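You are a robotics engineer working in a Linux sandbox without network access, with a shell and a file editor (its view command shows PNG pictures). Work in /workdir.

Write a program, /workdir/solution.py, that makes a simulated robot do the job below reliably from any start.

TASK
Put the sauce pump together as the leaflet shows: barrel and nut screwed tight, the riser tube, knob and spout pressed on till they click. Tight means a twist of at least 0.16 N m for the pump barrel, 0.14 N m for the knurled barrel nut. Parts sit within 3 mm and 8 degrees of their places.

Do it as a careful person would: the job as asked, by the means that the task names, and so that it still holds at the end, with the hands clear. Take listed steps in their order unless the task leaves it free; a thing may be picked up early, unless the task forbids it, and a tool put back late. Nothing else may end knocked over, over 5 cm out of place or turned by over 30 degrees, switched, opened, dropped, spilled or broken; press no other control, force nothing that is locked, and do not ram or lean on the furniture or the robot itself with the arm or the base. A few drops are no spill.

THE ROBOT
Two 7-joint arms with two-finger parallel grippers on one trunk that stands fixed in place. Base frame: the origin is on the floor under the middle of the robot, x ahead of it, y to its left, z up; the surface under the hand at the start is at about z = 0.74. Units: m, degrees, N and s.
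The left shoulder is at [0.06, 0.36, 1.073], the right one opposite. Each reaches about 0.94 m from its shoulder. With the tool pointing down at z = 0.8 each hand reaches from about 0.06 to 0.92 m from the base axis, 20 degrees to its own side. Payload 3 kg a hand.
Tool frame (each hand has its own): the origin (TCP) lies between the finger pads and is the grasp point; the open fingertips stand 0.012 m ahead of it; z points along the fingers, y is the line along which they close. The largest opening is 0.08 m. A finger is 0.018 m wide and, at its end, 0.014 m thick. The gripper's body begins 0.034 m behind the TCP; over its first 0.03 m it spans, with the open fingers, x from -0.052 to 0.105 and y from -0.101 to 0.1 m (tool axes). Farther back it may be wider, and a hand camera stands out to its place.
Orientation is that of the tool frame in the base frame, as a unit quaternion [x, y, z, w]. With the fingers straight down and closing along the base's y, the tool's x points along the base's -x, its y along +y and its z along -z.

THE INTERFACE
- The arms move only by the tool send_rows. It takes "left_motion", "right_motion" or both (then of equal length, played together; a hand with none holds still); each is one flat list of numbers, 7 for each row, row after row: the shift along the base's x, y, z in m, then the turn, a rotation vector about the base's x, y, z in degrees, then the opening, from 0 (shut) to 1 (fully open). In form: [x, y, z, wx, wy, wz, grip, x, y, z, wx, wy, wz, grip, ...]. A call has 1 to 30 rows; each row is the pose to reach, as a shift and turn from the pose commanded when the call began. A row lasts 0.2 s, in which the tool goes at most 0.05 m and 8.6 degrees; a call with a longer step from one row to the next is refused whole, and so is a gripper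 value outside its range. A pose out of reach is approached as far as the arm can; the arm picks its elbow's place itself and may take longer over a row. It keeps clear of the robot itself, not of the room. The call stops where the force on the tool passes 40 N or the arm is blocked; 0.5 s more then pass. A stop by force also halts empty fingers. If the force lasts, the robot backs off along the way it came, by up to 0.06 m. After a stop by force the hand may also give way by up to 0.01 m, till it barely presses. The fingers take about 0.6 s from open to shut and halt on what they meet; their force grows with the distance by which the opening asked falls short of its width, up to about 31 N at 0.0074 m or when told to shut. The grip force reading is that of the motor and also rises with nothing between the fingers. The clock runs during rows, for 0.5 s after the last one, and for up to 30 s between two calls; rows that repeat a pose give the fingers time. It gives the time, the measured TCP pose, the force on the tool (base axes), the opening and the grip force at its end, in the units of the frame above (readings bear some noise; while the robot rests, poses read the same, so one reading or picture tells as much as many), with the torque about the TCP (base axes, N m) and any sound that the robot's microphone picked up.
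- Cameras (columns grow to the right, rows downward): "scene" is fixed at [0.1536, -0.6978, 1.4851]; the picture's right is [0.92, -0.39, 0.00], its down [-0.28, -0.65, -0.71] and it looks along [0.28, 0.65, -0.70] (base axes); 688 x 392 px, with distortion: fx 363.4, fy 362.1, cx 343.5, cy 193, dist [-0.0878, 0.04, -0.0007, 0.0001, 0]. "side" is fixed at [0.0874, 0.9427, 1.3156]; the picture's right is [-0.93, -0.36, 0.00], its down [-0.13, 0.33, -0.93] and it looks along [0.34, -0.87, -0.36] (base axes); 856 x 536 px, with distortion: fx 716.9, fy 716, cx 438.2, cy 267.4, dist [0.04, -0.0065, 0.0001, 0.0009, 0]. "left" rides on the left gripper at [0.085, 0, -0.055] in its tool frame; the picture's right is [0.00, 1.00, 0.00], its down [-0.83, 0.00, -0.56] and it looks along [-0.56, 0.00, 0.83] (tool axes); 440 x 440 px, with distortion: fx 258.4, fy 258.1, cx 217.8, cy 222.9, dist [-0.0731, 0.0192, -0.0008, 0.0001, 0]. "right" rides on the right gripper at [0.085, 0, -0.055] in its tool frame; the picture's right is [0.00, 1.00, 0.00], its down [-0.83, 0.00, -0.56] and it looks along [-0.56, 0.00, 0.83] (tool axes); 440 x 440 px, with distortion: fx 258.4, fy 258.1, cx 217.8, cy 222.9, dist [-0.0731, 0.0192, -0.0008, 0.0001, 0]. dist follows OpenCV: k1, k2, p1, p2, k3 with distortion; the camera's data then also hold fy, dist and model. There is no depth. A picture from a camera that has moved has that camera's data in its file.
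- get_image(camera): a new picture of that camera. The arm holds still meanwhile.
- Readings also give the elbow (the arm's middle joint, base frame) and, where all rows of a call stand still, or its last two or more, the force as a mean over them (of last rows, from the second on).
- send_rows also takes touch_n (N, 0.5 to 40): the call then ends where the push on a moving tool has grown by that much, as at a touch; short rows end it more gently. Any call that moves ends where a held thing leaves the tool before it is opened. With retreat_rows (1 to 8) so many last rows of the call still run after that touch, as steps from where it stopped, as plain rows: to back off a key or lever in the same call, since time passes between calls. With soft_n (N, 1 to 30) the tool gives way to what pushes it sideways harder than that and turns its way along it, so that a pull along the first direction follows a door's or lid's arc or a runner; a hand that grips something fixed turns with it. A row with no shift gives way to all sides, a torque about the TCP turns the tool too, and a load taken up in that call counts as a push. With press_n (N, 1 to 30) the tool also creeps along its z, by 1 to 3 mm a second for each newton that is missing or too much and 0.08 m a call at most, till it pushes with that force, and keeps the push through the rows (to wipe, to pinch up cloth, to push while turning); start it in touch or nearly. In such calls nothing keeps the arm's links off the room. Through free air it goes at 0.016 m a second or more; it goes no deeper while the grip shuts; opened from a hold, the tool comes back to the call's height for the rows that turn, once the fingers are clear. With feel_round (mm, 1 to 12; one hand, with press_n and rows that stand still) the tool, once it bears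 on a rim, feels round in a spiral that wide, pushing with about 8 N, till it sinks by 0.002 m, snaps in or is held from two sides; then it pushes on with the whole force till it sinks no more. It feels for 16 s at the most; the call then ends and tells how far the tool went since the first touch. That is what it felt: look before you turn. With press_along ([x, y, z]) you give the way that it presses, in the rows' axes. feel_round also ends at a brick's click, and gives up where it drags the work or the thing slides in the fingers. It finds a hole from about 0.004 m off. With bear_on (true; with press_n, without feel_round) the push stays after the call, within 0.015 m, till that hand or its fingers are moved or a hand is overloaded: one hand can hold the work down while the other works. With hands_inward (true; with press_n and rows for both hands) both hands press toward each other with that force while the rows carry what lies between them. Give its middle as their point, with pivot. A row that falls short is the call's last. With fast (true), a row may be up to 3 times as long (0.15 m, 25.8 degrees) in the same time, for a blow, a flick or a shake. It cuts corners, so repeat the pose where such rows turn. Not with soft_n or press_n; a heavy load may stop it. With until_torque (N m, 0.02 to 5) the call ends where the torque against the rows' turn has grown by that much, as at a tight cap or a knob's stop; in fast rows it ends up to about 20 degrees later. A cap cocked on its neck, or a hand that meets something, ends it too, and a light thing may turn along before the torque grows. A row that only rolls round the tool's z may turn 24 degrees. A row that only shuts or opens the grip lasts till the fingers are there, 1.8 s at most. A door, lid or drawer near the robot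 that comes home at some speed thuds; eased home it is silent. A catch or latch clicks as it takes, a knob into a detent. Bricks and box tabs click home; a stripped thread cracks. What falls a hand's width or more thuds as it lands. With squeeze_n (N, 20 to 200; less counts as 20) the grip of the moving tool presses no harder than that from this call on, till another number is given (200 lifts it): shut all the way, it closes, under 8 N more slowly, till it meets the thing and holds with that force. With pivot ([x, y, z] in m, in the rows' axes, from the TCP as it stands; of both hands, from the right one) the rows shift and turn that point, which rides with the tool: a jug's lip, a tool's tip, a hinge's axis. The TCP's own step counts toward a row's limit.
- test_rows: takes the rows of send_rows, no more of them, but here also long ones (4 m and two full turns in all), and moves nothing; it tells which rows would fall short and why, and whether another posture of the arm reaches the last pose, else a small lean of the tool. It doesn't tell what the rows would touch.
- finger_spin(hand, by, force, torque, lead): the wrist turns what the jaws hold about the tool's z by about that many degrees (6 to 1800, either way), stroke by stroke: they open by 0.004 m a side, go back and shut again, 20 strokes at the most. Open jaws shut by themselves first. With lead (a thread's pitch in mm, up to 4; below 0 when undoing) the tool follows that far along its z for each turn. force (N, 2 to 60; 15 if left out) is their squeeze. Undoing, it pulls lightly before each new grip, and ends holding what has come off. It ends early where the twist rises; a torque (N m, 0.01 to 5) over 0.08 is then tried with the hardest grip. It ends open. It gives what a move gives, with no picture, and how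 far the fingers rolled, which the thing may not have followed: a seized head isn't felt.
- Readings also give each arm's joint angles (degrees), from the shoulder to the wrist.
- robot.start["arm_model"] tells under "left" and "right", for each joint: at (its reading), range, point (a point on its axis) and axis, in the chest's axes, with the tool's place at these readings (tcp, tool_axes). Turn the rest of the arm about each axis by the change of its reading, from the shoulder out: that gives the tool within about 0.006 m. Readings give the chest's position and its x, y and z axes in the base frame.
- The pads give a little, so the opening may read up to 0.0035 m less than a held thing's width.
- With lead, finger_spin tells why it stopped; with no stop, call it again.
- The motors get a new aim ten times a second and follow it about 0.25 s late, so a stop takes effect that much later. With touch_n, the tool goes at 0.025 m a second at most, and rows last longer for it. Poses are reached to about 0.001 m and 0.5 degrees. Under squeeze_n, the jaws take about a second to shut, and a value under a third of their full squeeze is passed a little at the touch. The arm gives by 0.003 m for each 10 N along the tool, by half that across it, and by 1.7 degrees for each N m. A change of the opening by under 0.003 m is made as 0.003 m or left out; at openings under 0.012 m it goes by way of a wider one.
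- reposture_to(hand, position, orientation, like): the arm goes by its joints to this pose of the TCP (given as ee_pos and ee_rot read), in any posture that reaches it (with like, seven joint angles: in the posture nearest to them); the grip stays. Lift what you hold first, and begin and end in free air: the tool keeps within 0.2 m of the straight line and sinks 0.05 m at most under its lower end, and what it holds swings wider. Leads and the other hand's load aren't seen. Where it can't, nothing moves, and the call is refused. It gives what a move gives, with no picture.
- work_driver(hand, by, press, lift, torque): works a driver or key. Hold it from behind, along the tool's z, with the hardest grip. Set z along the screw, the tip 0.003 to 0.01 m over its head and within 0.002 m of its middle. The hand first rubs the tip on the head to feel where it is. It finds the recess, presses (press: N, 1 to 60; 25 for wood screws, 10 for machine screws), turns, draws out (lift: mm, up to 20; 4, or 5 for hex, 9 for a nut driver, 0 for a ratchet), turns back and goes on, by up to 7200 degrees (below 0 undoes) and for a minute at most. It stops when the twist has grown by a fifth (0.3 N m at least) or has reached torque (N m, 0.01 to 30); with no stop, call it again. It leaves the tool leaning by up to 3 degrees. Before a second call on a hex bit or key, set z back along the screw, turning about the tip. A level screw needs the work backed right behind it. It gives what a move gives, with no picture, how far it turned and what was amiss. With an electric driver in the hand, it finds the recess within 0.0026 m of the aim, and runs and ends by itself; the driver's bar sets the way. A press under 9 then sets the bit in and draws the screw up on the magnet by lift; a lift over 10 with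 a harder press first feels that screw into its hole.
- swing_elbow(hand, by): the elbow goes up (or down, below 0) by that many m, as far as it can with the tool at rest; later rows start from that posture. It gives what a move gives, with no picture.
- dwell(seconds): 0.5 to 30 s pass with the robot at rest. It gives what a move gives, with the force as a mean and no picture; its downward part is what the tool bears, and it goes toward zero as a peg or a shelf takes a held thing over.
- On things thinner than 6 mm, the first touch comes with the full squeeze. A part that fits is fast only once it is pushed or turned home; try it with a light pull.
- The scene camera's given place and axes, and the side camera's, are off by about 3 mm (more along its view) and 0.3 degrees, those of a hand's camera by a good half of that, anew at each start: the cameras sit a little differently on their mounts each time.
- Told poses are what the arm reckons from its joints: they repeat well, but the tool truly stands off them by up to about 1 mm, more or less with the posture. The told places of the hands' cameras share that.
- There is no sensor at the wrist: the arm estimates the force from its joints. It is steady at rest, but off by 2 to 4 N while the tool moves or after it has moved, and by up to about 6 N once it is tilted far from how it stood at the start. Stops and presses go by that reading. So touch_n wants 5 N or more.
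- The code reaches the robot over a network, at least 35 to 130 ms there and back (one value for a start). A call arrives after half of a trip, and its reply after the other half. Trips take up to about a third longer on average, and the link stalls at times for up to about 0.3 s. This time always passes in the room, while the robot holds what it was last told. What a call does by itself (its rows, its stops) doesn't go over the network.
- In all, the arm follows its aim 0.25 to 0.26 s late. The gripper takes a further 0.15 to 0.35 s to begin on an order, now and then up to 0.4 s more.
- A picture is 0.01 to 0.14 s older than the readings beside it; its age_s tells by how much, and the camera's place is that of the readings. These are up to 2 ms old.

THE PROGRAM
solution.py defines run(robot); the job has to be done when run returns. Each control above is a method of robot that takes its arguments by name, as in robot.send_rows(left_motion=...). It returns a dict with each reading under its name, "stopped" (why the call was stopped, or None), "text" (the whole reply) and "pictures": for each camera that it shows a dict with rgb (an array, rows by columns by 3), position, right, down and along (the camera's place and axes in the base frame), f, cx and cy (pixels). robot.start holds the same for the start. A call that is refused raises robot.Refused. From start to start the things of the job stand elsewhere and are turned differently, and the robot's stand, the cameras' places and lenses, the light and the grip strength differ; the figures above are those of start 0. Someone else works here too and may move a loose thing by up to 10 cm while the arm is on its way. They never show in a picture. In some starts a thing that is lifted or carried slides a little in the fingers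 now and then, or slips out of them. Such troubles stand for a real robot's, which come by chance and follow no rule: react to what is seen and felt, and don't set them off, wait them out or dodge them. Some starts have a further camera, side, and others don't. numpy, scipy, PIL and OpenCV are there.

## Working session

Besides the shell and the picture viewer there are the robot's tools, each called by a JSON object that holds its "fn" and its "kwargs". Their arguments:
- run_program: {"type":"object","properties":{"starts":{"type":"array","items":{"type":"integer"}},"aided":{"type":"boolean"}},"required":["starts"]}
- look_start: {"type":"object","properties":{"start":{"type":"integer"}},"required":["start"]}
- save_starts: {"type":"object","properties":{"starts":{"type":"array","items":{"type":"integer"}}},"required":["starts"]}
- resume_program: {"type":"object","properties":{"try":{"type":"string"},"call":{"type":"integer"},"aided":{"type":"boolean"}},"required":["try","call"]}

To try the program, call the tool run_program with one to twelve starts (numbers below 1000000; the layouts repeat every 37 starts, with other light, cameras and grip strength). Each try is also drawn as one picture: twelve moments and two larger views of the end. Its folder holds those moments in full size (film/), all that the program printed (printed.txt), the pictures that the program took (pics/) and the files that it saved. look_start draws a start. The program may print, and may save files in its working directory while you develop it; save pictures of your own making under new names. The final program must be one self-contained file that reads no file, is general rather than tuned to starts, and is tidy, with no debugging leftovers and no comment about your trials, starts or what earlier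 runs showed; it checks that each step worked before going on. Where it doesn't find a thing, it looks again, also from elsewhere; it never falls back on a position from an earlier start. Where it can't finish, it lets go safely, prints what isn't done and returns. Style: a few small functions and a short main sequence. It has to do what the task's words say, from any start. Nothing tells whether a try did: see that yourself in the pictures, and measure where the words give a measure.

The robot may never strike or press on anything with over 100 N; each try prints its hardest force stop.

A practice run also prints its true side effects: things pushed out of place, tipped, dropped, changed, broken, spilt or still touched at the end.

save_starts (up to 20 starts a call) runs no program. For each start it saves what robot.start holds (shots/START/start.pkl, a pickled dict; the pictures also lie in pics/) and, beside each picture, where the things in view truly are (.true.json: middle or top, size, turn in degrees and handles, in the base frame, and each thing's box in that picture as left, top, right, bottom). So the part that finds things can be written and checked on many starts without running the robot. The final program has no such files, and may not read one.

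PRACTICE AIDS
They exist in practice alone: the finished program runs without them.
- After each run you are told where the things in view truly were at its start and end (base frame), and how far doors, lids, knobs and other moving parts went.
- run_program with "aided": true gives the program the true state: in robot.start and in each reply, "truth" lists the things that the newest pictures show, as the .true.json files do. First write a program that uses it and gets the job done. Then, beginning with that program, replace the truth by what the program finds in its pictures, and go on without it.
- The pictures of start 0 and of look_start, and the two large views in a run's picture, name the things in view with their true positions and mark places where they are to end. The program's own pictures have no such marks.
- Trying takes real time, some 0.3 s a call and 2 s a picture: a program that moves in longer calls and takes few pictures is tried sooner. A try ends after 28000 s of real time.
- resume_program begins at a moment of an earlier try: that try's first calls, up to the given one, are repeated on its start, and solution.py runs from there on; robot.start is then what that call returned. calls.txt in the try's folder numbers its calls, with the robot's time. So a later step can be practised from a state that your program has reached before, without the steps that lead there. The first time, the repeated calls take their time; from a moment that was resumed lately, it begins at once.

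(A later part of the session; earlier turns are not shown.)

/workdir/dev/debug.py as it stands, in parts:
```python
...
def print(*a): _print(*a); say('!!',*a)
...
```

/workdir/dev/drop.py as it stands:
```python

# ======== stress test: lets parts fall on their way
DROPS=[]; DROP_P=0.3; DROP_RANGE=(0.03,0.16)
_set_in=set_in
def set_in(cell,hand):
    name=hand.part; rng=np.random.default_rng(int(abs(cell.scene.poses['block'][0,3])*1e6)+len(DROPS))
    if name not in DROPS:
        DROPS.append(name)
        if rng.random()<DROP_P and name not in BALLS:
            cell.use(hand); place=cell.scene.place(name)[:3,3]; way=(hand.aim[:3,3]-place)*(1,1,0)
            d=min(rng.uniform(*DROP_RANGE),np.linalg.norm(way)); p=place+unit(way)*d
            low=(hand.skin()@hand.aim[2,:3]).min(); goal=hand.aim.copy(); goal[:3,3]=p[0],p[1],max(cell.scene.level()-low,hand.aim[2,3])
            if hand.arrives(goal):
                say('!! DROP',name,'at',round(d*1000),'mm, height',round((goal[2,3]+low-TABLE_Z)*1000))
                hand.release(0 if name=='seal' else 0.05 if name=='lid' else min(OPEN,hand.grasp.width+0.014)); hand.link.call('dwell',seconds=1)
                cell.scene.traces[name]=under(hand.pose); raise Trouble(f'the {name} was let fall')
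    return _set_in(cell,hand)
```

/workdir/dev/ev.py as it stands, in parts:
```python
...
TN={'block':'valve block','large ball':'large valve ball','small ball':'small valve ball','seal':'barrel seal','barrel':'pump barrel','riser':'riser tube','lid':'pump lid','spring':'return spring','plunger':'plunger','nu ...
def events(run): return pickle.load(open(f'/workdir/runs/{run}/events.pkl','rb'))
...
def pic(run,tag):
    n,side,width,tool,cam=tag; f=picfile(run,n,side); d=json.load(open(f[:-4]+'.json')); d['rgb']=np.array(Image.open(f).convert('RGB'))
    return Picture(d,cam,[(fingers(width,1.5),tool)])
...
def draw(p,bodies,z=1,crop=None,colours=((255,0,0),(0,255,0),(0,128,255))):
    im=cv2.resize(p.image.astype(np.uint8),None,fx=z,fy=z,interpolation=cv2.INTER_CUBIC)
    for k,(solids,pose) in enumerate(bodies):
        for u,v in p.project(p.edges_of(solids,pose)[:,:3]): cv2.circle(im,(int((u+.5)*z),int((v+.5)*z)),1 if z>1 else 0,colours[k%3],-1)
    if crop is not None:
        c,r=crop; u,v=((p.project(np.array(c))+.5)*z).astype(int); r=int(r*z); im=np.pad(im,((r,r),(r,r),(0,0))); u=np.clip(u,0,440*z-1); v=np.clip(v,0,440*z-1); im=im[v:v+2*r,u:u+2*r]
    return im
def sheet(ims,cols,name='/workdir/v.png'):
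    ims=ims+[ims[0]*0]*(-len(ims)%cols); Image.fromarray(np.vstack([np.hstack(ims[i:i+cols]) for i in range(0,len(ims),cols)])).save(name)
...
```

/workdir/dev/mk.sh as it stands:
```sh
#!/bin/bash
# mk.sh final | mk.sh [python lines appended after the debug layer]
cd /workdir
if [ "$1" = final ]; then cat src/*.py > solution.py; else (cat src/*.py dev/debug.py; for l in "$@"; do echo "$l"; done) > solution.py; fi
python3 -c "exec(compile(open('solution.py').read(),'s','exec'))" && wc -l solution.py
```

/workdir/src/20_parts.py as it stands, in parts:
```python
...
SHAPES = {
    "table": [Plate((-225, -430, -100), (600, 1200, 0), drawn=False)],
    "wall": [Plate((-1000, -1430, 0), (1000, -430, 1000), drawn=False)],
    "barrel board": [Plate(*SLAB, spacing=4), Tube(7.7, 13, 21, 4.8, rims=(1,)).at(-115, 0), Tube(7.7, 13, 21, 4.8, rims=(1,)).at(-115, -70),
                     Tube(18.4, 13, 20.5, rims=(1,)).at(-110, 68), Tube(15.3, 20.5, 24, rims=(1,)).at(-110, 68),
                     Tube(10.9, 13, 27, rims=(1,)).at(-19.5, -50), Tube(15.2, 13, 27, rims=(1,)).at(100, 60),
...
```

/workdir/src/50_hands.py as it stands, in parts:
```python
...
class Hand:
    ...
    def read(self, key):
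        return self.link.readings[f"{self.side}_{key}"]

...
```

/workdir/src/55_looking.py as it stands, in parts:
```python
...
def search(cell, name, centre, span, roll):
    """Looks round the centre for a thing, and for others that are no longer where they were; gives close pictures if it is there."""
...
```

```bash
cd /workdir && cat > dev/slips.py <<'E'
exec(open('/workdir/dev/ev.py').read())
import re
for f in sorted(glob.glob('/workdir/runs/0[2-9]*/log.txt')):
    run=f.split('/')[-2]; L=open(f).read().split('\n')
    for i,l in enumerate(L):
        m=re.search(r'!! .*the (.*) left the (\w+) hand',l)
        if not m: continue
        n=int(l[1:].split()[0]); name=m[1]
        try: ev=events(run)
        except Exception: continue
        before=[e for e in ev if e['n']<n and e['name']==name and e['kind'] in('refine',)]
        after=[e for e in ev if e['n']>n and e['name']==name and e['kind']=='find']
        if not after or not after[0]['truth']: print(run,name,'-'); continue
        a=after[0]; t=[t for t in a['truth'] if t['name']==TN[name]]
        c=a['centre']; t=min(t,key=lambda t:np.linalg.norm(np.array(t['centre'])[:2]-c[:2]))
        p=before[-1]['result'][0][:3,3] if before else np.zeros(3)
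        prev=[x for x in L[max(0,i-6):i] if 'creep' not in x]
        rows=[re.search(r'stopped in row (\d+)',x) for x in prev]; rows=[r[1] for r in rows if r]
        ok='assembled' in L[-3]+L[-2]+L[-4]+L[-5]
        jaw=max(j for j in range(i) if ' jaws ' in L[j]); dt=int(l.split()[1][:-1])-int(L[jaw].split()[1][:-1])
        print(run,name,'row',rows,'dt',dt,'carried %.0f'%(1000*np.linalg.norm((c-p)[:2])),'rolled',((np.array(t['centre'])-c)*1000).round(),'tilt',t['tilt'],'ok' if 'assembled' in '\n'.join(L) else 'FAIL')
E
python3 dev/slips.py
```

```text
025_start3 barrel -
027_start17 plunger row ['13'] dt 5 carried 184 rolled [-12. 125.  24.] tilt 97 ok
027_start4 small ball row ['11'] dt 6 carried 156 rolled [ 273.  917. -732.] tilt 26 FAIL
030_start17 knob row ['5'] dt 4 carried 1 rolled [-14.  -4.  25.] tilt 0 ok
035_start7 riser row ['4'] dt 2 carried 76 rolled [-4.  5. 28.] tilt 86 ok
035_start7 spring row ['6', '6'] dt 5 carried 335 rolled [ 116. -318.   29.] tilt 90 ok
035_start7 spout row ['6'] dt 3 carried 1 rolled [ 9. 36. 29.] tilt 6 ok
042_start116 riser row ['6'] dt 3 carried 26 rolled [61.  3. 15.] tilt 86 ok
042_start116 nut row ['4'] dt 5 carried 1 rolled [-97. -35.  22.] tilt 180 ok
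042_start116 spout row ['6'] dt 3 carried 4 rolled [-41.  -5.   9.] tilt 90 ok
042_start119 riser row ['3'] dt 7 carried 17 rolled [16. 17. 15.] tilt 86 ok
042_start134 riser -
042_start137 barrel row ['6'] dt 3 carried 0 rolled [ 1.  1. 58.] tilt 0 ok
042_start137 spout row [] dt 8 carried 156 rolled [10. -4. 22.] tilt 90 ok
043_start142 knob row ['8'] dt 6 carried 106 rolled [-29. -61.  25.] tilt 0 ok
043_start147 knob row ['9'] dt 6 carried 126 rolled [-10. -22.  25.] tilt 90 FAIL
045_start147 knob row ['9'] dt 6 carried 57 rolled [-442.  123. -682.] tilt 0 FAIL
```

```bash
cd /workdir && dev/mk.sh "$(cat dev/drop.py)"
```

```text
1932 solution.py
```

{"fn": "run_program", "kwargs": {"starts": [132,133,135,136,138,139,140,141], "aided": true}}

```text
start 132: the program ran to its end; ended at 1019 s after 407 calls; force stops 0; side effects: none; picture: runs/046_start132/film.png
truly, at the start (base frame, m): valve block middle [0.58, -0.046, 0.764], turned -96.0 degrees; large valve ball middle [0.54, 0.165, 0.771], turned -90.0 degrees; small valve ball middle [0.54, 0.095, 0.767], turned -90.0 degrees; barrel seal middle [0.545, 0.233, 0.764], turned -90.0 degrees; pump lid middle [0.752, -0.277, 0.772], turned -90.0 degrees; return spring middle [0.518, 0.316, 0.767], turned 61.0 degrees; plunger middle [0.48, 0.191, 0.794], turned -1.0 degrees; portion collar middle [0.652, -0.28, 0.759], turned 21.0 degrees; portion collar middle [0.592, -0.273, 0.759], turned -61.0 degrees; pump barrel middle [0.755, 0.225, 0.798], turned -90.0 degrees; riser tube middle [0.755, 0.115, 0.821], turned -90.0 degrees; knurled barrel nut middle [0.642, -0.212, 0.762], turned -90.0 degrees; plunger knob middle [0.511, -0.214, 0.765], turned -89.0 degrees; sauce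 spout middle [0.595, -0.377, 0.759], turned -158.0 degrees; lid board middle [0.652, -0.277, 0.752], turned -90.0 degrees; barrel board middle [0.655, 0.165, 0.757], turned -90.0 degrees
truly, at the end (base frame, m): valve block middle [0.579, -0.045, 0.764], turned -96.0 degrees; large valve ball middle [0.581, -0.022, 0.757], turned -125.0 degrees; small valve ball middle [0.574, -0.088, 0.76], turned -79.0 degrees; barrel seal middle [0.582, -0.022, 0.773], turned -73.0 degrees; pump lid middle [0.649, -0.219, 0.778], turned 105.0 degrees; return spring middle [0.518, 0.316, 0.767], turned 61.0 degrees; plunger middle [0.48, 0.191, 0.794], turned -1.0 degrees; portion collar middle [0.652, -0.28, 0.759], turned 21.0 degrees; portion collar middle [0.592, -0.273, 0.759], turned -61.0 degrees; pump barrel middle [0.582, -0.021, 0.821], turned -86.0 degrees; riser tube middle [0.575, -0.087, 0.839], turned -89.0 degrees; knurled barrel nut middle [0.642, -0.212, 0.762], turned -90.0 degrees; plunger knob middle [0.511, -0.214, 0.765], turned -89.0 degrees; sauce spout middle [0.595, -0.377, 0.759], turned -158.0 degrees
Trying again: the riser was let fall.
Trying again: the lid was let fall.
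Trying again: there is no way to grasp the lid.
Trying again: the lid is not where it was.
Trying again: the lid did not go home; it stayed 15 mm above its place.
Trying again: the lid did not go home; it stayed 16 mm above its place.
Trying again: the lid did not go home; it stayed 16 mm above its place.
Trying again: the lid did not go home; it stayed 16 mm above its place.
Trying again: the lid did not go home; it stayed 16 mm above its place.
Stopped: the lid is not in its place after 8 tries. Not done: lid, spring, plunger, nut, yellow collar, green collar, knob, spout

start 133: the program ran to its end; ended at 1609 s after 664 calls; force stops 0; side effects: none; picture: runs/046_start133/film.png
truly, at the start (base frame, m): valve block middle [0.563, -0.055, 0.764], turned -89.0 degrees; large valve ball middle [0.44, 0.165, 0.771], turned -90.0 degrees; small valve ball middle [0.44, 0.095, 0.767], turned -90.0 degrees; barrel seal middle [0.445, 0.233, 0.764], turned -90.0 degrees; pump lid middle [0.655, -0.275, 0.772], turned -90.0 degrees; return spring middle [0.562, 0.139, 0.78], turned -106.0 degrees; plunger middle [0.414, 0.302, 0.794], turned -88.0 degrees; portion collar middle [0.52, -0.285, 0.759], turned -90.0 degrees; portion collar middle [0.449, -0.261, 0.759], turned -160.0 degrees; pump barrel middle [0.655, 0.225, 0.798], turned -90.0 degrees; riser tube middle [0.626, 0.129, 0.768], turned 175.0 degrees; knurled barrel nut middle [0.545, -0.21, 0.762], turned -90.0 degrees; plunger knob middle [0.414, -0.2, 0.765], turned 132.0 degrees; sauce spout middle [0.38, -0.336, 0.754], turned 3.0 degrees; lid board middle [0.555, -0.275, 0.752], turned -90.0 degrees; barrel board middle [0.555, 0.165, 0.757], turned -90.0 degrees
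truly, at the end (base frame, m): valve block middle [0.563, -0.054, 0.764], turned -89.0 degrees; large valve ball middle [0.562, -0.03, 0.757], turned -122.0 degrees; small valve ball middle [0.564, -0.096, 0.76], turned -95.0 degrees; barrel seal middle [0.563, -0.031, 0.773], turned -106.0 degrees; pump lid middle [0.606, -0.083, 0.796], turned -110.0 degrees; return spring middle [0.562, 0.139, 0.78], turned -106.0 degrees; plunger middle [0.414, 0.302, 0.794], turned -88.0 degrees; portion collar middle [0.52, -0.285, 0.759], turned -90.0 degrees; portion collar middle [0.449, -0.261, 0.759], turned -160.0 degrees; pump barrel middle [0.563, -0.03, 0.821], turned -105.0 degrees; riser tube middle [0.564, -0.096, 0.839], turned 103.0 degrees; knurled barrel nut middle [0.545, -0.21, 0.762], turned -90.0 degrees; plunger knob middle [0.414, -0.2, 0.765], turned 132.0 degrees; sauce spout middle [0.38, -0.336, 0.754], turned 3.0 degrees; lid board middle [0.555, -0.275, 0.752], turned -90.0 degrees
Trying again: the seal was let fall.
Trying again: the lid was let fall.
Trying again: the lid is not where it was.
Trying again: there is no way to grasp the lid.
Trying again: the lid is not to be found.
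Trying again: the lid is not where it was.
Trying again: the lid is not where it was.
Trying again: there is no way to grasp the lid.
Trying again: the lid is not to be found.
Stopped: the lid is not in its place after 8 tries. Not done: lid, spring, plunger, nut, yellow collar, green collar, knob, spout

start 135: the program ran to its end; ended at 1530 s after 740 calls; force stops 0; side effects: none; picture: runs/046_start135/film.png
truly, at the start (base frame, m): valve block middle [0.663, -0.006, 0.764], turned -90.0 degrees; large valve ball middle [0.54, 0.215, 0.771], turned -90.0 degrees; small valve ball middle [0.54, 0.145, 0.767], turned -90.0 degrees; barrel seal middle [0.545, 0.283, 0.764], turned -90.0 degrees; pump lid middle [0.755, -0.225, 0.772], turned -90.0 degrees; return spring middle [0.61, 0.176, 0.78], turned -122.0 degrees; plunger middle [0.477, 0.201, 0.794], turned 146.0 degrees; portion collar middle [0.669, -0.227, 0.759], turned 156.0 degrees; portion collar middle [0.571, -0.241, 0.759], turned 60.0 degrees; pump barrel middle [0.755, 0.275, 0.798], turned -90.0 degrees; riser tube middle [0.787, 0.166, 0.768], turned -91.0 degrees; knurled barrel nut middle [0.645, -0.16, 0.762], turned -90.0 degrees; plunger knob middle [0.55, -0.16, 0.765], turned -90.0 degrees; sauce spout middle [0.605, -0.372, 0.749], turned 154.0 degrees; barrel board middle [0.655, 0.215, 0.757], turned -90.0 degrees; lid board middle [0.655, -0.225, 0.752], turned -90.0 degrees
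truly, at the end (base frame, m): valve block middle [0.663, -0.005, 0.764], turned -90.0 degrees; large valve ball middle [0.664, 0.019, 0.757], turned -156.0 degrees; small valve ball middle [0.664, -0.047, 0.76], turned -139.0 degrees; barrel seal middle [0.664, 0.019, 0.773], turned -100.0 degrees; pump lid middle [0.664, -0.009, 0.857], turned -90.0 degrees; return spring middle [0.663, 0.019, 0.797], turned -129.0 degrees; plunger middle [0.663, 0.019, 0.879], turned 166.0 degrees; portion collar middle [0.663, 0.019, 0.878], turned 149.0 degrees; portion collar middle [0.663, 0.019, 0.89], turned 67.0 degrees; pump barrel middle [0.663, 0.019, 0.821], turned -70.0 degrees; riser tube middle [0.663, -0.047, 0.839], turned 87.0 degrees; knurled barrel nut middle [0.663, 0.019, 0.863], turned 105.0 degrees; plunger knob middle [0.663, 0.019, 0.935], turned -104.0 degrees; sauce spout middle [0.623, -0.047, 0.914], turned -90.0 degrees
Trying again: the seal was let fall.
Trying again: the barrel was let fall.
Trying again: the nut was let fall.
Trying again: the green collar was let fall.
Trying again: the spout was let fall.
The pump is assembled.

start 136: the program ran to its end; ended at 1263 s after 629 calls; force stops 0; side effects: none; picture: runs/046_start136/film.png
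truly, at the start (base frame, m): valve block middle [0.444, -0.021, 0.764], turned -85.0 degrees; large valve ball middle [0.39, 0.215, 0.771], turned -90.0 degrees; small valve ball middle [0.39, 0.145, 0.767], turned -90.0 degrees; barrel seal middle [0.395, 0.283, 0.764], turned -90.0 degrees; pump lid middle [0.608, -0.238, 0.772], turned -90.0 degrees; return spring middle [0.46, 0.193, 0.78], turned -51.0 degrees; plunger middle [0.326, 0.321, 0.794], turned 27.0 degrees; portion collar middle [0.471, -0.229, 0.759], turned 9.0 degrees; portion collar middle [0.403, -0.248, 0.759], turned -90.0 degrees; pump barrel middle [0.605, 0.275, 0.798], turned -90.0 degrees; riser tube middle [0.636, 0.176, 0.768], turned -99.0 degrees; knurled barrel nut middle [0.498, -0.173, 0.762], turned -90.0 degrees; plunger knob middle [0.403, -0.173, 0.765], turned -90.0 degrees; sauce spout middle [0.354, -0.306, 0.762], turned 96.0 degrees; lid board middle [0.508, -0.238, 0.752], turned -90.0 degrees; sauce pump leaflet middle [0.809, 0.057, 0.873], turned -84.0 degrees
truly, at the end (base frame, m): valve block middle [0.447, -0.02, 0.764], turned -88.0 degrees; large valve ball middle [0.447, 0.004, 0.757], turned -130.0 degrees; small valve ball middle [0.449, -0.063, 0.76], turned -80.0 degrees; barrel seal middle [0.446, 0.003, 0.773], turned -46.0 degrees; pump lid middle [0.447, -0.025, 0.857], turned -88.0 degrees; return spring middle [0.445, 0.003, 0.797], turned -42.0 degrees; plunger middle [0.446, 0.003, 0.879], turned -13.0 degrees; portion collar middle [0.446, 0.003, 0.878], turned 38.0 degrees; portion collar middle [0.447, 0.003, 0.89], turned -63.0 degrees; pump barrel middle [0.446, 0.004, 0.821], turned -112.0 degrees; riser tube middle [0.449, -0.062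, 0.839], turned 137.0 degrees; knurled barrel nut middle [0.446, 0.004, 0.863], turned -125.0 degrees; plunger knob middle [0.446, 0.003, 0.935], turned -63.0 degrees; sauce spout middle [0.409, -0.064, 0.914], turned -87.0 degrees; lid board middle [0.513, -0.238, 0.752], turned -90.0 degrees; barrel board middle [0.505, 0.215, 0.757], turned -90.0 degrees
Trying again: the seal was let fall.
Trying again: the nut was let fall.
The pump is assembled.

start 138: the program ran to its end; ended at 1180 s after 553 calls; force stops 0; side effects: none; picture: runs/046_start138/film.png
truly, at the start (base frame, m): valve block middle [0.46, 0.001, 0.764], turned -96.0 degrees; large valve ball middle [0.39, 0.215, 0.771], turned -90.0 degrees; small valve ball middle [0.39, 0.145, 0.767], turned -90.0 degrees; barrel seal middle [0.395, 0.283, 0.764], turned -90.0 degrees; pump lid middle [0.616, -0.239, 0.772], turned -90.0 degrees; return spring middle [0.36, 0.342, 0.767], turned 166.0 degrees; plunger middle [0.332, 0.234, 0.794], turned -90.0 degrees; portion collar middle [0.323, -0.197, 0.746], turned -166.0 degrees; portion collar middle [0.434, -0.249, 0.759], turned 159.0 degrees; pump barrel middle [0.605, 0.275, 0.798], turned -90.0 degrees; riser tube middle [0.605, 0.165, 0.821], turned -90.0 degrees; knurled barrel nut middle [0.506, -0.174, 0.762], turned -90.0 degrees; plunger knob middle [0.411, -0.174, 0.765], turned -90.0 degrees; sauce spout middle [0.426, -0.401, 0.749], turned -156.0 degrees; lid board middle [0.516, -0.239, 0.752], turned -90.0 degrees; barrel board middle [0.505, 0.215, 0.757], turned -90.0 degrees
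truly, at the end (base frame, m): valve block middle [0.459, 0.001, 0.764], turned -96.0 degrees; large valve ball middle [0.462, 0.025, 0.757], turned 166.0 degrees; small valve ball middle [0.455, -0.04, 0.76], turned -115.0 degrees; barrel seal middle [0.462, 0.025, 0.773], turned -76.0 degrees; pump lid middle [0.459, -0.004, 0.857], turned -95.0 degrees; return spring middle [0.462, 0.025, 0.797], turned -43.0 degrees; plunger middle [0.461, 0.024, 0.879], turned -101.0 degrees; portion collar middle [0.462, 0.025, 0.878], turned -87.0 degrees; portion collar middle [0.462, 0.025, 0.89], turned 168.0 degrees; pump barrel middle [0.462, 0.025, 0.821], turned -115.0 degrees; riser tube middle [0.455, -0.041, 0.839], turned -110.0 degrees; knurled barrel nut middle [0.462, 0.025, 0.863], turned -56.0 degrees; plunger knob middle [0.461, 0.024, 0.935], turned -38.0 degrees; sauce spout middle [0.417, -0.031, 0.914], turned -104.0 degrees; lid board middle [0.516, -0.239, 0.752], turned -90.0 degrees; barrel board middle [0.505, 0.215, 0.757], turned -90.0 degrees
Trying again: the spring was let fall.
Trying again: the green collar was let fall.
Trying again: the knob left the right hand.
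The pump is assembled.

start 139: the program ran to its end; ended at 1407 s after 605 calls; force stops 0; side effects: sp nut was dropped, not set down; sp plunger was dropped, not set down; sp barrel was dropped, not set down; picture: runs/046_start139/film.png
truly, at the start (base frame, m): valve block middle [0.56, 0.05, 0.764], turned -103.0 degrees; large valve ball middle [0.44, 0.265, 0.771], turned -90.0 degrees; small valve ball middle [0.44, 0.195, 0.767], turned -90.0 degrees; barrel seal middle [0.445, 0.333, 0.764], turned -90.0 degrees; pump lid middle [0.655, -0.175, 0.772], turned -90.0 degrees; return spring middle [0.582, 0.219, 0.78], turned 166.0 degrees; plunger middle [0.421, 0.464, 0.751], turned 171.0 degrees; portion collar middle [0.548, -0.201, 0.759], turned 41.0 degrees; portion collar middle [0.492, -0.186, 0.759], turned 69.0 degrees; pump barrel middle [0.655, 0.325, 0.798], turned -90.0 degrees; riser tube middle [0.655, 0.215, 0.821], turned -90.0 degrees; knurled barrel nut middle [0.518, -0.12, 0.762], turned 89.0 degrees; plunger knob middle [0.45, -0.11, 0.765], turned -90.0 degrees; sauce spout middle [0.594, -0.326, 0.749], turned -49.0 degrees; sauce pump leaflet middle [0.855, 0.083, 0.873], turned -90.0 degrees; lid board middle [0.555, -0.175, 0.752], turned -90.0 degrees
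truly, at the end (base frame, m): valve block middle [0.561, 0.052, 0.764], turned -104.0 degrees; large valve ball middle [0.567, 0.075, 0.757], turned -115.0 degrees; small valve ball middle [0.552, 0.011, 0.76], turned -121.0 degrees; barrel seal middle [0.567, 0.075, 0.773], turned -114.0 degrees; pump lid middle [0.561, 0.047, 0.857], turned -103.0 degrees; return spring middle [0.568, 0.075, 0.797], turned 163.0 degrees; plunger middle [0.567, 0.075, 0.879], turned -28.0 degrees; portion collar middle [0.558, -0.028, 0.751], turned 46.0 degrees; portion collar middle [0.492, -0.186, 0.759], turned 69.0 degrees; pump barrel middle [0.567, 0.075, 0.821], turned -48.0 degrees; riser tube middle [0.551, 0.011, 0.839], turned -116.0 degrees; knurled barrel nut middle [0.567, 0.075, 0.863], turned -57.0 degrees; plunger knob middle [0.45, -0.11, 0.765], turned -90.0 degrees; sauce spout middle [0.594, -0.326, 0.749], turned -36.0 degrees; barrel board middle [0.555, 0.265, 0.757], turned -90.0 degrees
Trying again: the barrel was let fall.
Trying again: the plunger was let fall.
Trying again: the nut was let fall.
Trying again: the yellow collar was let fall.
Trying again: there is no way to grasp the yellow collar.
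Trying again: there is no way to grasp the yellow collar.
Trying again: there is no way to grasp the yellow collar.
Trying again: there is no way to grasp the yellow collar.
Trying again: there is no way to grasp the yellow collar.
Trying again: there is no way to grasp the yellow collar.
Trying again: there is no way to grasp the yellow collar.
Stopped: the yellow collar is not in its place after 8 tries. Not done: yellow collar, green collar, knob, spout

start 140: the program ran to its end; ended at 880 s after 420 calls; force stops 0; side effects: none; picture: runs/046_start140/film.png
truly, at the start (base frame, m): valve block middle [0.448, -0.045, 0.764], turned -97.0 degrees; large valve ball middle [0.39, 0.165, 0.771], turned -90.0 degrees; small valve ball middle [0.39, 0.095, 0.767], turned -90.0 degrees; barrel seal middle [0.395, 0.233, 0.764], turned -90.0 degrees; pump lid middle [0.605, -0.275, 0.772], turned -90.0 degrees; return spring middle [0.436, 0.151, 0.78], turned -149.0 degrees; plunger middle [0.355, 0.292, 0.794], turned 116.0 degrees; portion collar middle [0.428, -0.273, 0.759], turned 24.0 degrees; portion collar middle [0.328, -0.262, 0.746], turned 86.0 degrees; pump barrel middle [0.605, 0.225, 0.798], turned -90.0 degrees; riser tube middle [0.569, 0.124, 0.768], turned -139.0 degrees; knurled barrel nut middle [0.495, -0.21, 0.762], turned -90.0 degrees; plunger knob middle [0.354, -0.199, 0.765], turned 110.0 degrees; sauce spout middle [0.387, -0.343, 0.762], turned -141.0 degrees; lid board middle [0.505, -0.275, 0.752], turned -90.0 degrees; sauce pump leaflet middle [0.812, -0.017, 0.873], turned -80.0 degrees
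truly, at the end (base frame, m): valve block middle [0.448, -0.045, 0.764], turned -98.0 degrees; large valve ball middle [0.451, -0.021, 0.757], turned -158.0 degrees; small valve ball middle [0.443, -0.086, 0.76], turned -86.0 degrees; pump lid middle [0.591, -0.074, 0.747], turned -115.0 degrees; return spring middle [0.436, 0.151, 0.78], turned -149.0 degrees; plunger middle [0.355, 0.292, 0.794], turned 116.0 degrees; portion collar middle [0.428, -0.273, 0.759], turned 24.0 degrees; portion collar middle [0.328, -0.262, 0.746], turned 86.0 degrees; pump barrel middle [0.452, -0.021, 0.821], turned -128.0 degrees; riser tube middle [0.443, -0.086, 0.839], turned -70.0 degrees; knurled barrel nut middle [0.495, -0.21, 0.762], turned -90.0 degrees; plunger knob middle [0.354, -0.199, 0.765], turned 110.0 degrees; sauce spout middle [0.387, -0.343, 0.762], turned -136.0 degrees; lid board middle [0.505, -0.275, 0.752], turned -90.0 degrees; barrel board middle [0.505, 0.165, 0.757], turned -90.0 degrees
Trying again: the riser was let fall.
Trying again: the lid was let fall.
Trying again: the right hand missed the lid: 0 mm short, 80 mm open.
Trying again: the right hand missed the lid: 0 mm short, 80 mm open.
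Trying again: the right hand missed the lid: -0 mm short, 80 mm open.
Trying again: the right hand missed the lid: 0 mm short, 80 mm open.
Trying again: the right hand missed the lid: 0 mm short, 80 mm open.
Trying again: the right hand missed the lid: -0 mm short, 80 mm open.
Trying again: the right hand missed the lid: 0 mm short, 80 mm open.
Stopped: the lid is not in its place after 8 tries. Not done: lid, spring, plunger, nut, yellow collar, green collar, knob, spout

start 141: the program ran to its end; ended at 1028 s after 437 calls; force stops 0; side effects: none; picture: runs/046_start141/film.png
truly, at the start (base frame, m): valve block middle [0.482, -0.012, 0.764], turned -104.0 degrees; large valve ball middle [0.44, 0.215, 0.771], turned -90.0 degrees; small valve ball middle [0.44, 0.145, 0.767], turned -90.0 degrees; barrel seal middle [0.445, 0.283, 0.764], turned -90.0 degrees; pump lid middle [0.647, -0.246, 0.772], turned -93.0 degrees; return spring middle [0.381, 0.254, 0.767], turned -110.0 degrees; plunger middle [0.492, 0.17, 0.807], turned -10.0 degrees; portion collar middle [0.386, -0.22, 0.755], turned -51.0 degrees; portion collar middle [0.459, -0.222, 0.759], turned 162.0 degrees; pump barrel middle [0.655, 0.275, 0.798], turned -90.0 degrees; riser tube middle [0.655, 0.165, 0.821], turned -90.0 degrees; knurled barrel nut middle [0.541, -0.175, 0.762], turned -93.0 degrees; plunger knob middle [0.446, -0.17, 0.765], turned -93.0 degrees; sauce spout middle [0.419, -0.365, 0.756], turned -94.0 degrees; lid board middle [0.547, -0.24, 0.752], turned -93.0 degrees; sauce pump leaflet middle [0.84, -0.106, 0.873], turned -90.0 degrees
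truly, at the end (base frame, m): valve block middle [0.483, -0.012, 0.764], turned -104.0 degrees; large valve ball middle [0.488, 0.012, 0.757], turned -91.0 degrees; small valve ball middle [0.473, -0.053, 0.76], turned 4.0 degrees; barrel seal middle [0.489, 0.011, 0.773], turned -164.0 degrees; pump lid middle [0.575, -0.243, 0.774], turned 60.0 degrees; return spring middle [0.381, 0.254, 0.767], turned -110.0 degrees; plunger middle [0.492, 0.17, 0.807], turned -10.0 degrees; portion collar middle [0.386, -0.22, 0.754], turned -51.0 degrees; portion collar middle [0.459, -0.222, 0.759], turned 162.0 degrees; pump barrel middle [0.489, 0.011, 0.821], turned -69.0 degrees; riser tube middle [0.473, -0.053, 0.839], turned -27.0 degrees; knurled barrel nut middle [0.542, -0.176, 0.762], turned -93.0 degrees; plunger knob middle [0.446, -0.17, 0.765], turned -93.0 degrees; sauce spout middle [0.419, -0.365, 0.756], turned -95.0 degrees; lid board middle [0.547, -0.241, 0.752], turned -93.0 degrees; barrel board middle [0.555, 0.215, 0.757], turned -90.0 degrees
Trying again: the barrel was let fall.
Trying again: the riser was let fall.
Trying again: the lid was let fall.
Trying again: the lid did not go home; it stayed 15 mm above its place.
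Trying again: the lid did not go home; it stayed 15 mm above its place.
Trying again: the lid did not go home; it stayed 16 mm above its place.
Trying again: the lid did not go home; it stayed 16 mm above its place.
Trying again: the lid did not go home; it stayed 16 mm above its place.
Trying again: the lid did not go home; it stayed 16 mm above its place.
Trying again: the lid did not go home; it stayed 16 mm above its place.
Stopped: the lid is not in its place after 8 tries. Not done: lid, spring, plunger, nut, yellow collar, green collar, knob, spout
```

```bash
cd /workdir && for s in 132 133 140 141; do echo "--- $s"; awk '/DROP lid/{f=1} f' runs/046_start$s/log.txt | grep -E "find|pick |!!|hold" | cut -c1-135 | head -9; done; cat > dev/t3.py <<'E'
exec(open('/workdir/dev/ev.py').read())
ims=[]
for st in (132,133,140,141):
    run=f'046_start{st}'; ev=[e for e in events(run) if e['kind']=='find' and e['name']=='lid' and e['span']>0.1 and e['n']>30]
    e=ev[0]; t=[t for t in e['truth'] if t['name']==TN['lid']][0]; print(t)
    ims+=[draw(pic(run,p),[(SHAPES['lid'],e['result'][0])],2,crop=(t['centre'],100)) for p in e['pics'][:4]]
sheet(ims,4)
E
python3 dev/t3.py
```

```text
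--- 132
[242 548s 824r] !! DROP lid at 108 mm, height 191
[244 551s 826r] !! Trying again: the lid was let fall.
[253 567s 847r]  find lid 0.33 share 0.23 err [-247.8  -29.   -54.3] tilt 5.7/33 yaw -169.7
[259 582s 861r]  find lid 0.04 share 0.22 err [-250.9    2.6  -62.9] tilt 2.0/33 yaw -170.0
[259 582s 864r]  find lid 0.04 share 0.29 err [-250.9   32.6  -62.6] tilt 2.4/33 yaw -170.0
[259 582s 865r] !! Trying again: there is no way to grasp the lid.
[267 603s 881r]  find lid 0.04 share 0.21 err [-250.2   14.3  -59.1] tilt 5.5/33 yaw 10.1
[267 603s 885r]  find lid 0.04 share 0.26 err [-250.2   15.5  -59.6] tilt 5.2/33 yaw 10.1
[267 603s 885r]  pick lid right [ 0.389 -0.092  0.757] lean [-1.  5.] yaw 90 final cost 0.0 crowd 3.9
--- 133
[262 573s 878r] !! DROP lid at 122 mm, height 191
[264 576s 880r] !! Trying again: the lid was let fall.
[273 591s 902r]  find lid 0.33 share 0.24 err [-310.7 -168.   -50.7] tilt 8.5/70 yaw -157.1
[279 607s 921r]  find lid 0.04 share 0.19 err [-320.6 -137.2  -52.9] tilt 2.7/70 yaw -160.6
[279 607s 924r]  find lid 0.04 share 0.25 err [-321.1 -171.   -53.1] tilt 2.9/70 yaw -159.8
[279 607s 925r]  pick lid left [ 0.284 -0.254  0.752] lean [-0. -3.] yaw -90 final cost 0.0 crowd 2.1
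[287 628s 946r]   refine pick lid 3 share 0.18 err [-321.1 -170.8  -53.1] tilt 2.9/70 yaw -159.8
[287 628s 946r]   refine pick lid 1 share 0.11 err [-322.2 -170.6  -53.3] tilt 0.0/70 yaw -160.2
[287 628s 946r] !! Trying again: the lid is not where it was.
--- 140
[275 574s 881r] !! DROP lid at 50 mm, height 191
[277 577s 883r] !! Trying again: the lid was let fall.
[286 592s 906r]  find lid 0.33 share 0.44 err [ 0.5 -0.1 10.6] tilt 0.0/180 yaw -0.6
[292 608s 924r]  find lid 0.04 share 0.47 err [ 0.8  0.2 10.4] tilt 0.0/180 yaw 0.1
[292 608s 924r]  pick lid right [ 0.591 -0.074  0.767] lean [ 0. -0.] yaw 65 final cost 0.0 crowd 0.55
[298 622s 938r]   refine pick lid 3 share 0.48 err [ 0.7  0.2 10.3] tilt 0.0/180 yaw 0.1
[298 622s 939r]   refine pick lid 1 share 0.48 err [ 0.7  0.3 10.3] tilt 0.0/180 yaw 0.1
[304 634s 947r] !! Trying again: the right hand missed the lid: 0 mm short, 80 mm open.
[311 648s 961r]  find lid 0.04 share 0.44 err [-0.3 -0.2 10.8] tilt 0.0/180 yaw 0.2
--- 141
[294 610s 884r] !! DROP lid at 100 mm, height 192
[296 613s 886r] !! Trying again: the lid was let fall.
[305 629s 907r]  find lid 0.33 share 0.23 err [ -8.5  -3.3 -16.5] tilt 12.5/34 yaw -175.7
[309 642s 920r]  find lid 0.04 share 0.29 err [-6.1  4.9 -7.3] tilt 15.1/34 yaw -177.9
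[309 642s 923r]  find lid 0.04 share 0.47 err [-0.7  1.9  2. ] tilt 33.4/34 yaw -170.0
[309 642s 923r]  pick lid right [ 0.546 -0.074  0.818] lean [25. 22.] yaw -97 final cost 0.0 crowd 3.04
[317 663s 940r]   refine pick lid 3 share 0.45 err [-0.4  1.3  1. ] tilt 33.8/34 yaw -169.7
[317 663s 940r]   refine pick lid 1 share 0.48 err [0.  0.4 0.4] tilt 34.0/34 yaw -169.3
[323 675s 954r]   hold lid share 0.51 moved(tool) [-0.98  0.21  0.25] turned 1.06 err [0.4 0.4 0.4] tilt 33.9/34 yaw -169.5
{'name': 'pump lid', 'centre': [0.638, -0.108, 0.808], 'size': [0.15, 0.102, 0.014], 'yaw': -100.0, 'tilt': 33, 'foot_top_z': [0.753, 0.863]}
{'name': 'pump lid', 'centre': [0.606, -0.083, 0.796], 'size': [0.15, 0.102, 0.014], 'yaw': -110.0, 'tilt': 70, 'foot_top_z': [0.74, 0.852]}
{'name': 'pump lid', 'centre': [0.59, -0.074, 0.747], 'size': [0.15, 0.102, 0.014], 'yaw': -115.0, 'tilt': 180, 'foot_top_z': [0.74, 0.754]}
{'name': 'pump lid', 'centre': [0.543, -0.072, 0.808], 'size': [0.15, 0.102, 0.014], 'yaw': -102.0, 'tilt': 34, 'foot_top_z': [0.753, 0.864]}
```

View /workdir/v.png

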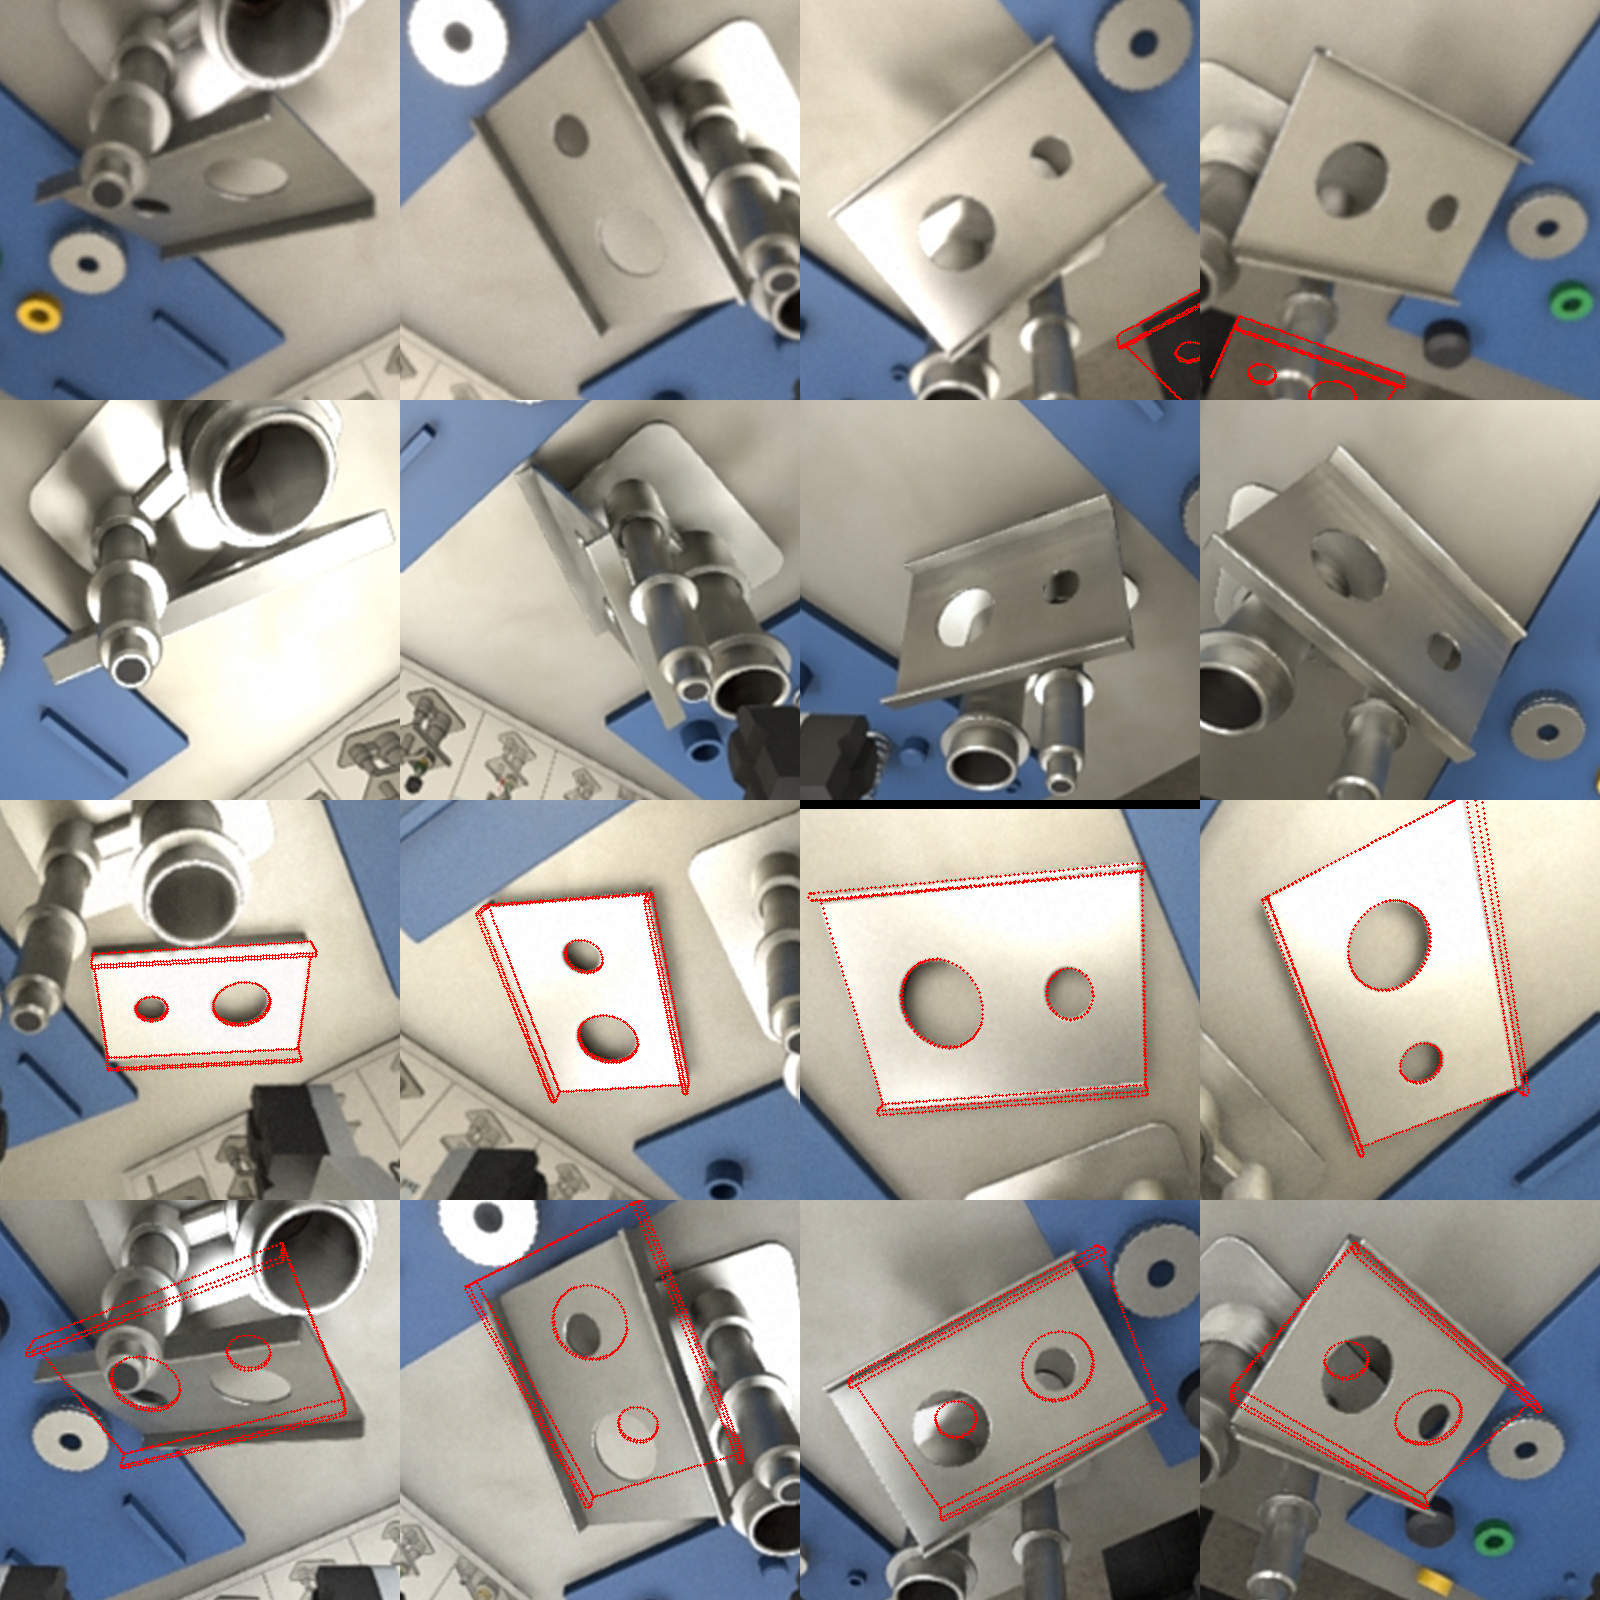

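```bash
cd /workdir && python3 - <<'E'
import re,glob,collections,numpy as np
S=collections.defaultdict(list); runs=collections.defaultdict(list)
for f in sorted(glob.glob('runs/0[2-4]*/log.txt')):
    run=f.split('/')[1]
    if int(run[:3]) in (46,) or int(run[:3])<27: continue
    for l in open(f):
        m=re.search(r'hold (.*) share ([\d.]+) moved\(tool\) \[(.*?)\] turned ([\d.]+)',l)
        if m and float(m[2])>0.33:
            d=np.array(m[3].split(),float); S[m[1]].append(d)
            if np.linalg.norm(d)>3 or float(m[4])>6: runs[run].append((m[1],d.round().tolist(),round(float(m[4]))))
        m=re.search(r'the (.*) left the',l)
        if m and '!!' in l: runs[run].append((m[1],'SLIP'))
for k,v in S.items():
    n=np.linalg.norm(v,axis=1); print(k,len(v),(n>3).sum(),n.max().round(1))
for r,v in runs.items(): print(r,v)
E
```

```text
barrel 103 0 1.9
riser 152 1 4.3
lid 94 0 0.8
spring 89 1 4.6
plunger 103 0 1.6
nut 102 2 6.1
yellow collar 94 2 5.0
green collar 93 0 1.5
knob 94 2 9.0
spout 171 1 5.4
027_start17 [('plunger', 'SLIP')]
027_start4 [('small ball', 'SLIP')]
030_start17 [('knob', 'SLIP')]
030_start8 [('spout', [5.0, 0.0, -0.0], 0)]
035_start7 [('riser', 'SLIP'), ('left hand did not get through: stopped in row 6 (left hand): the held thing', 'SLIP'), ('spring', 'SLIP'), ('spout', 'SLIP')]
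039_start16 [('nut', [0.0, -0.0, 6.0], 1)]
041_start114 [('spring', [-4.0, -0.0, -1.0], 1)]
041_start120 [('yellow collar', [-0.0, -0.0, 3.0], 0)]
041_start133 [('knob', [-1.0, -0.0, 5.0], 2)]
042_start115 [('spout', [-1.0, -0.0, 0.0], 7)]
042_start116 [('riser', 'SLIP'), ('riser', [-0.0, 0.0, 4.0], 1), ('nut', 'SLIP'), ('spout', 'SLIP')]
042_start119 [('riser', 'SLIP'), ('yellow collar', [-1.0, -0.0, 5.0], 1)]
042_start134 [('riser', 'SLIP'), ('knob', [0.0, -0.0, 9.0], 0)]
042_start137 [('barrel', 'SLIP'), ('spout', 'SLIP')]
043_start141 [('nut', [0.0, -0.0, 4.0], 0)]
043_start142 [('knob', 'SLIP')]
043_start147 [('knob', 'SLIP')]
045_start147 [('knob', 'SLIP')]
```

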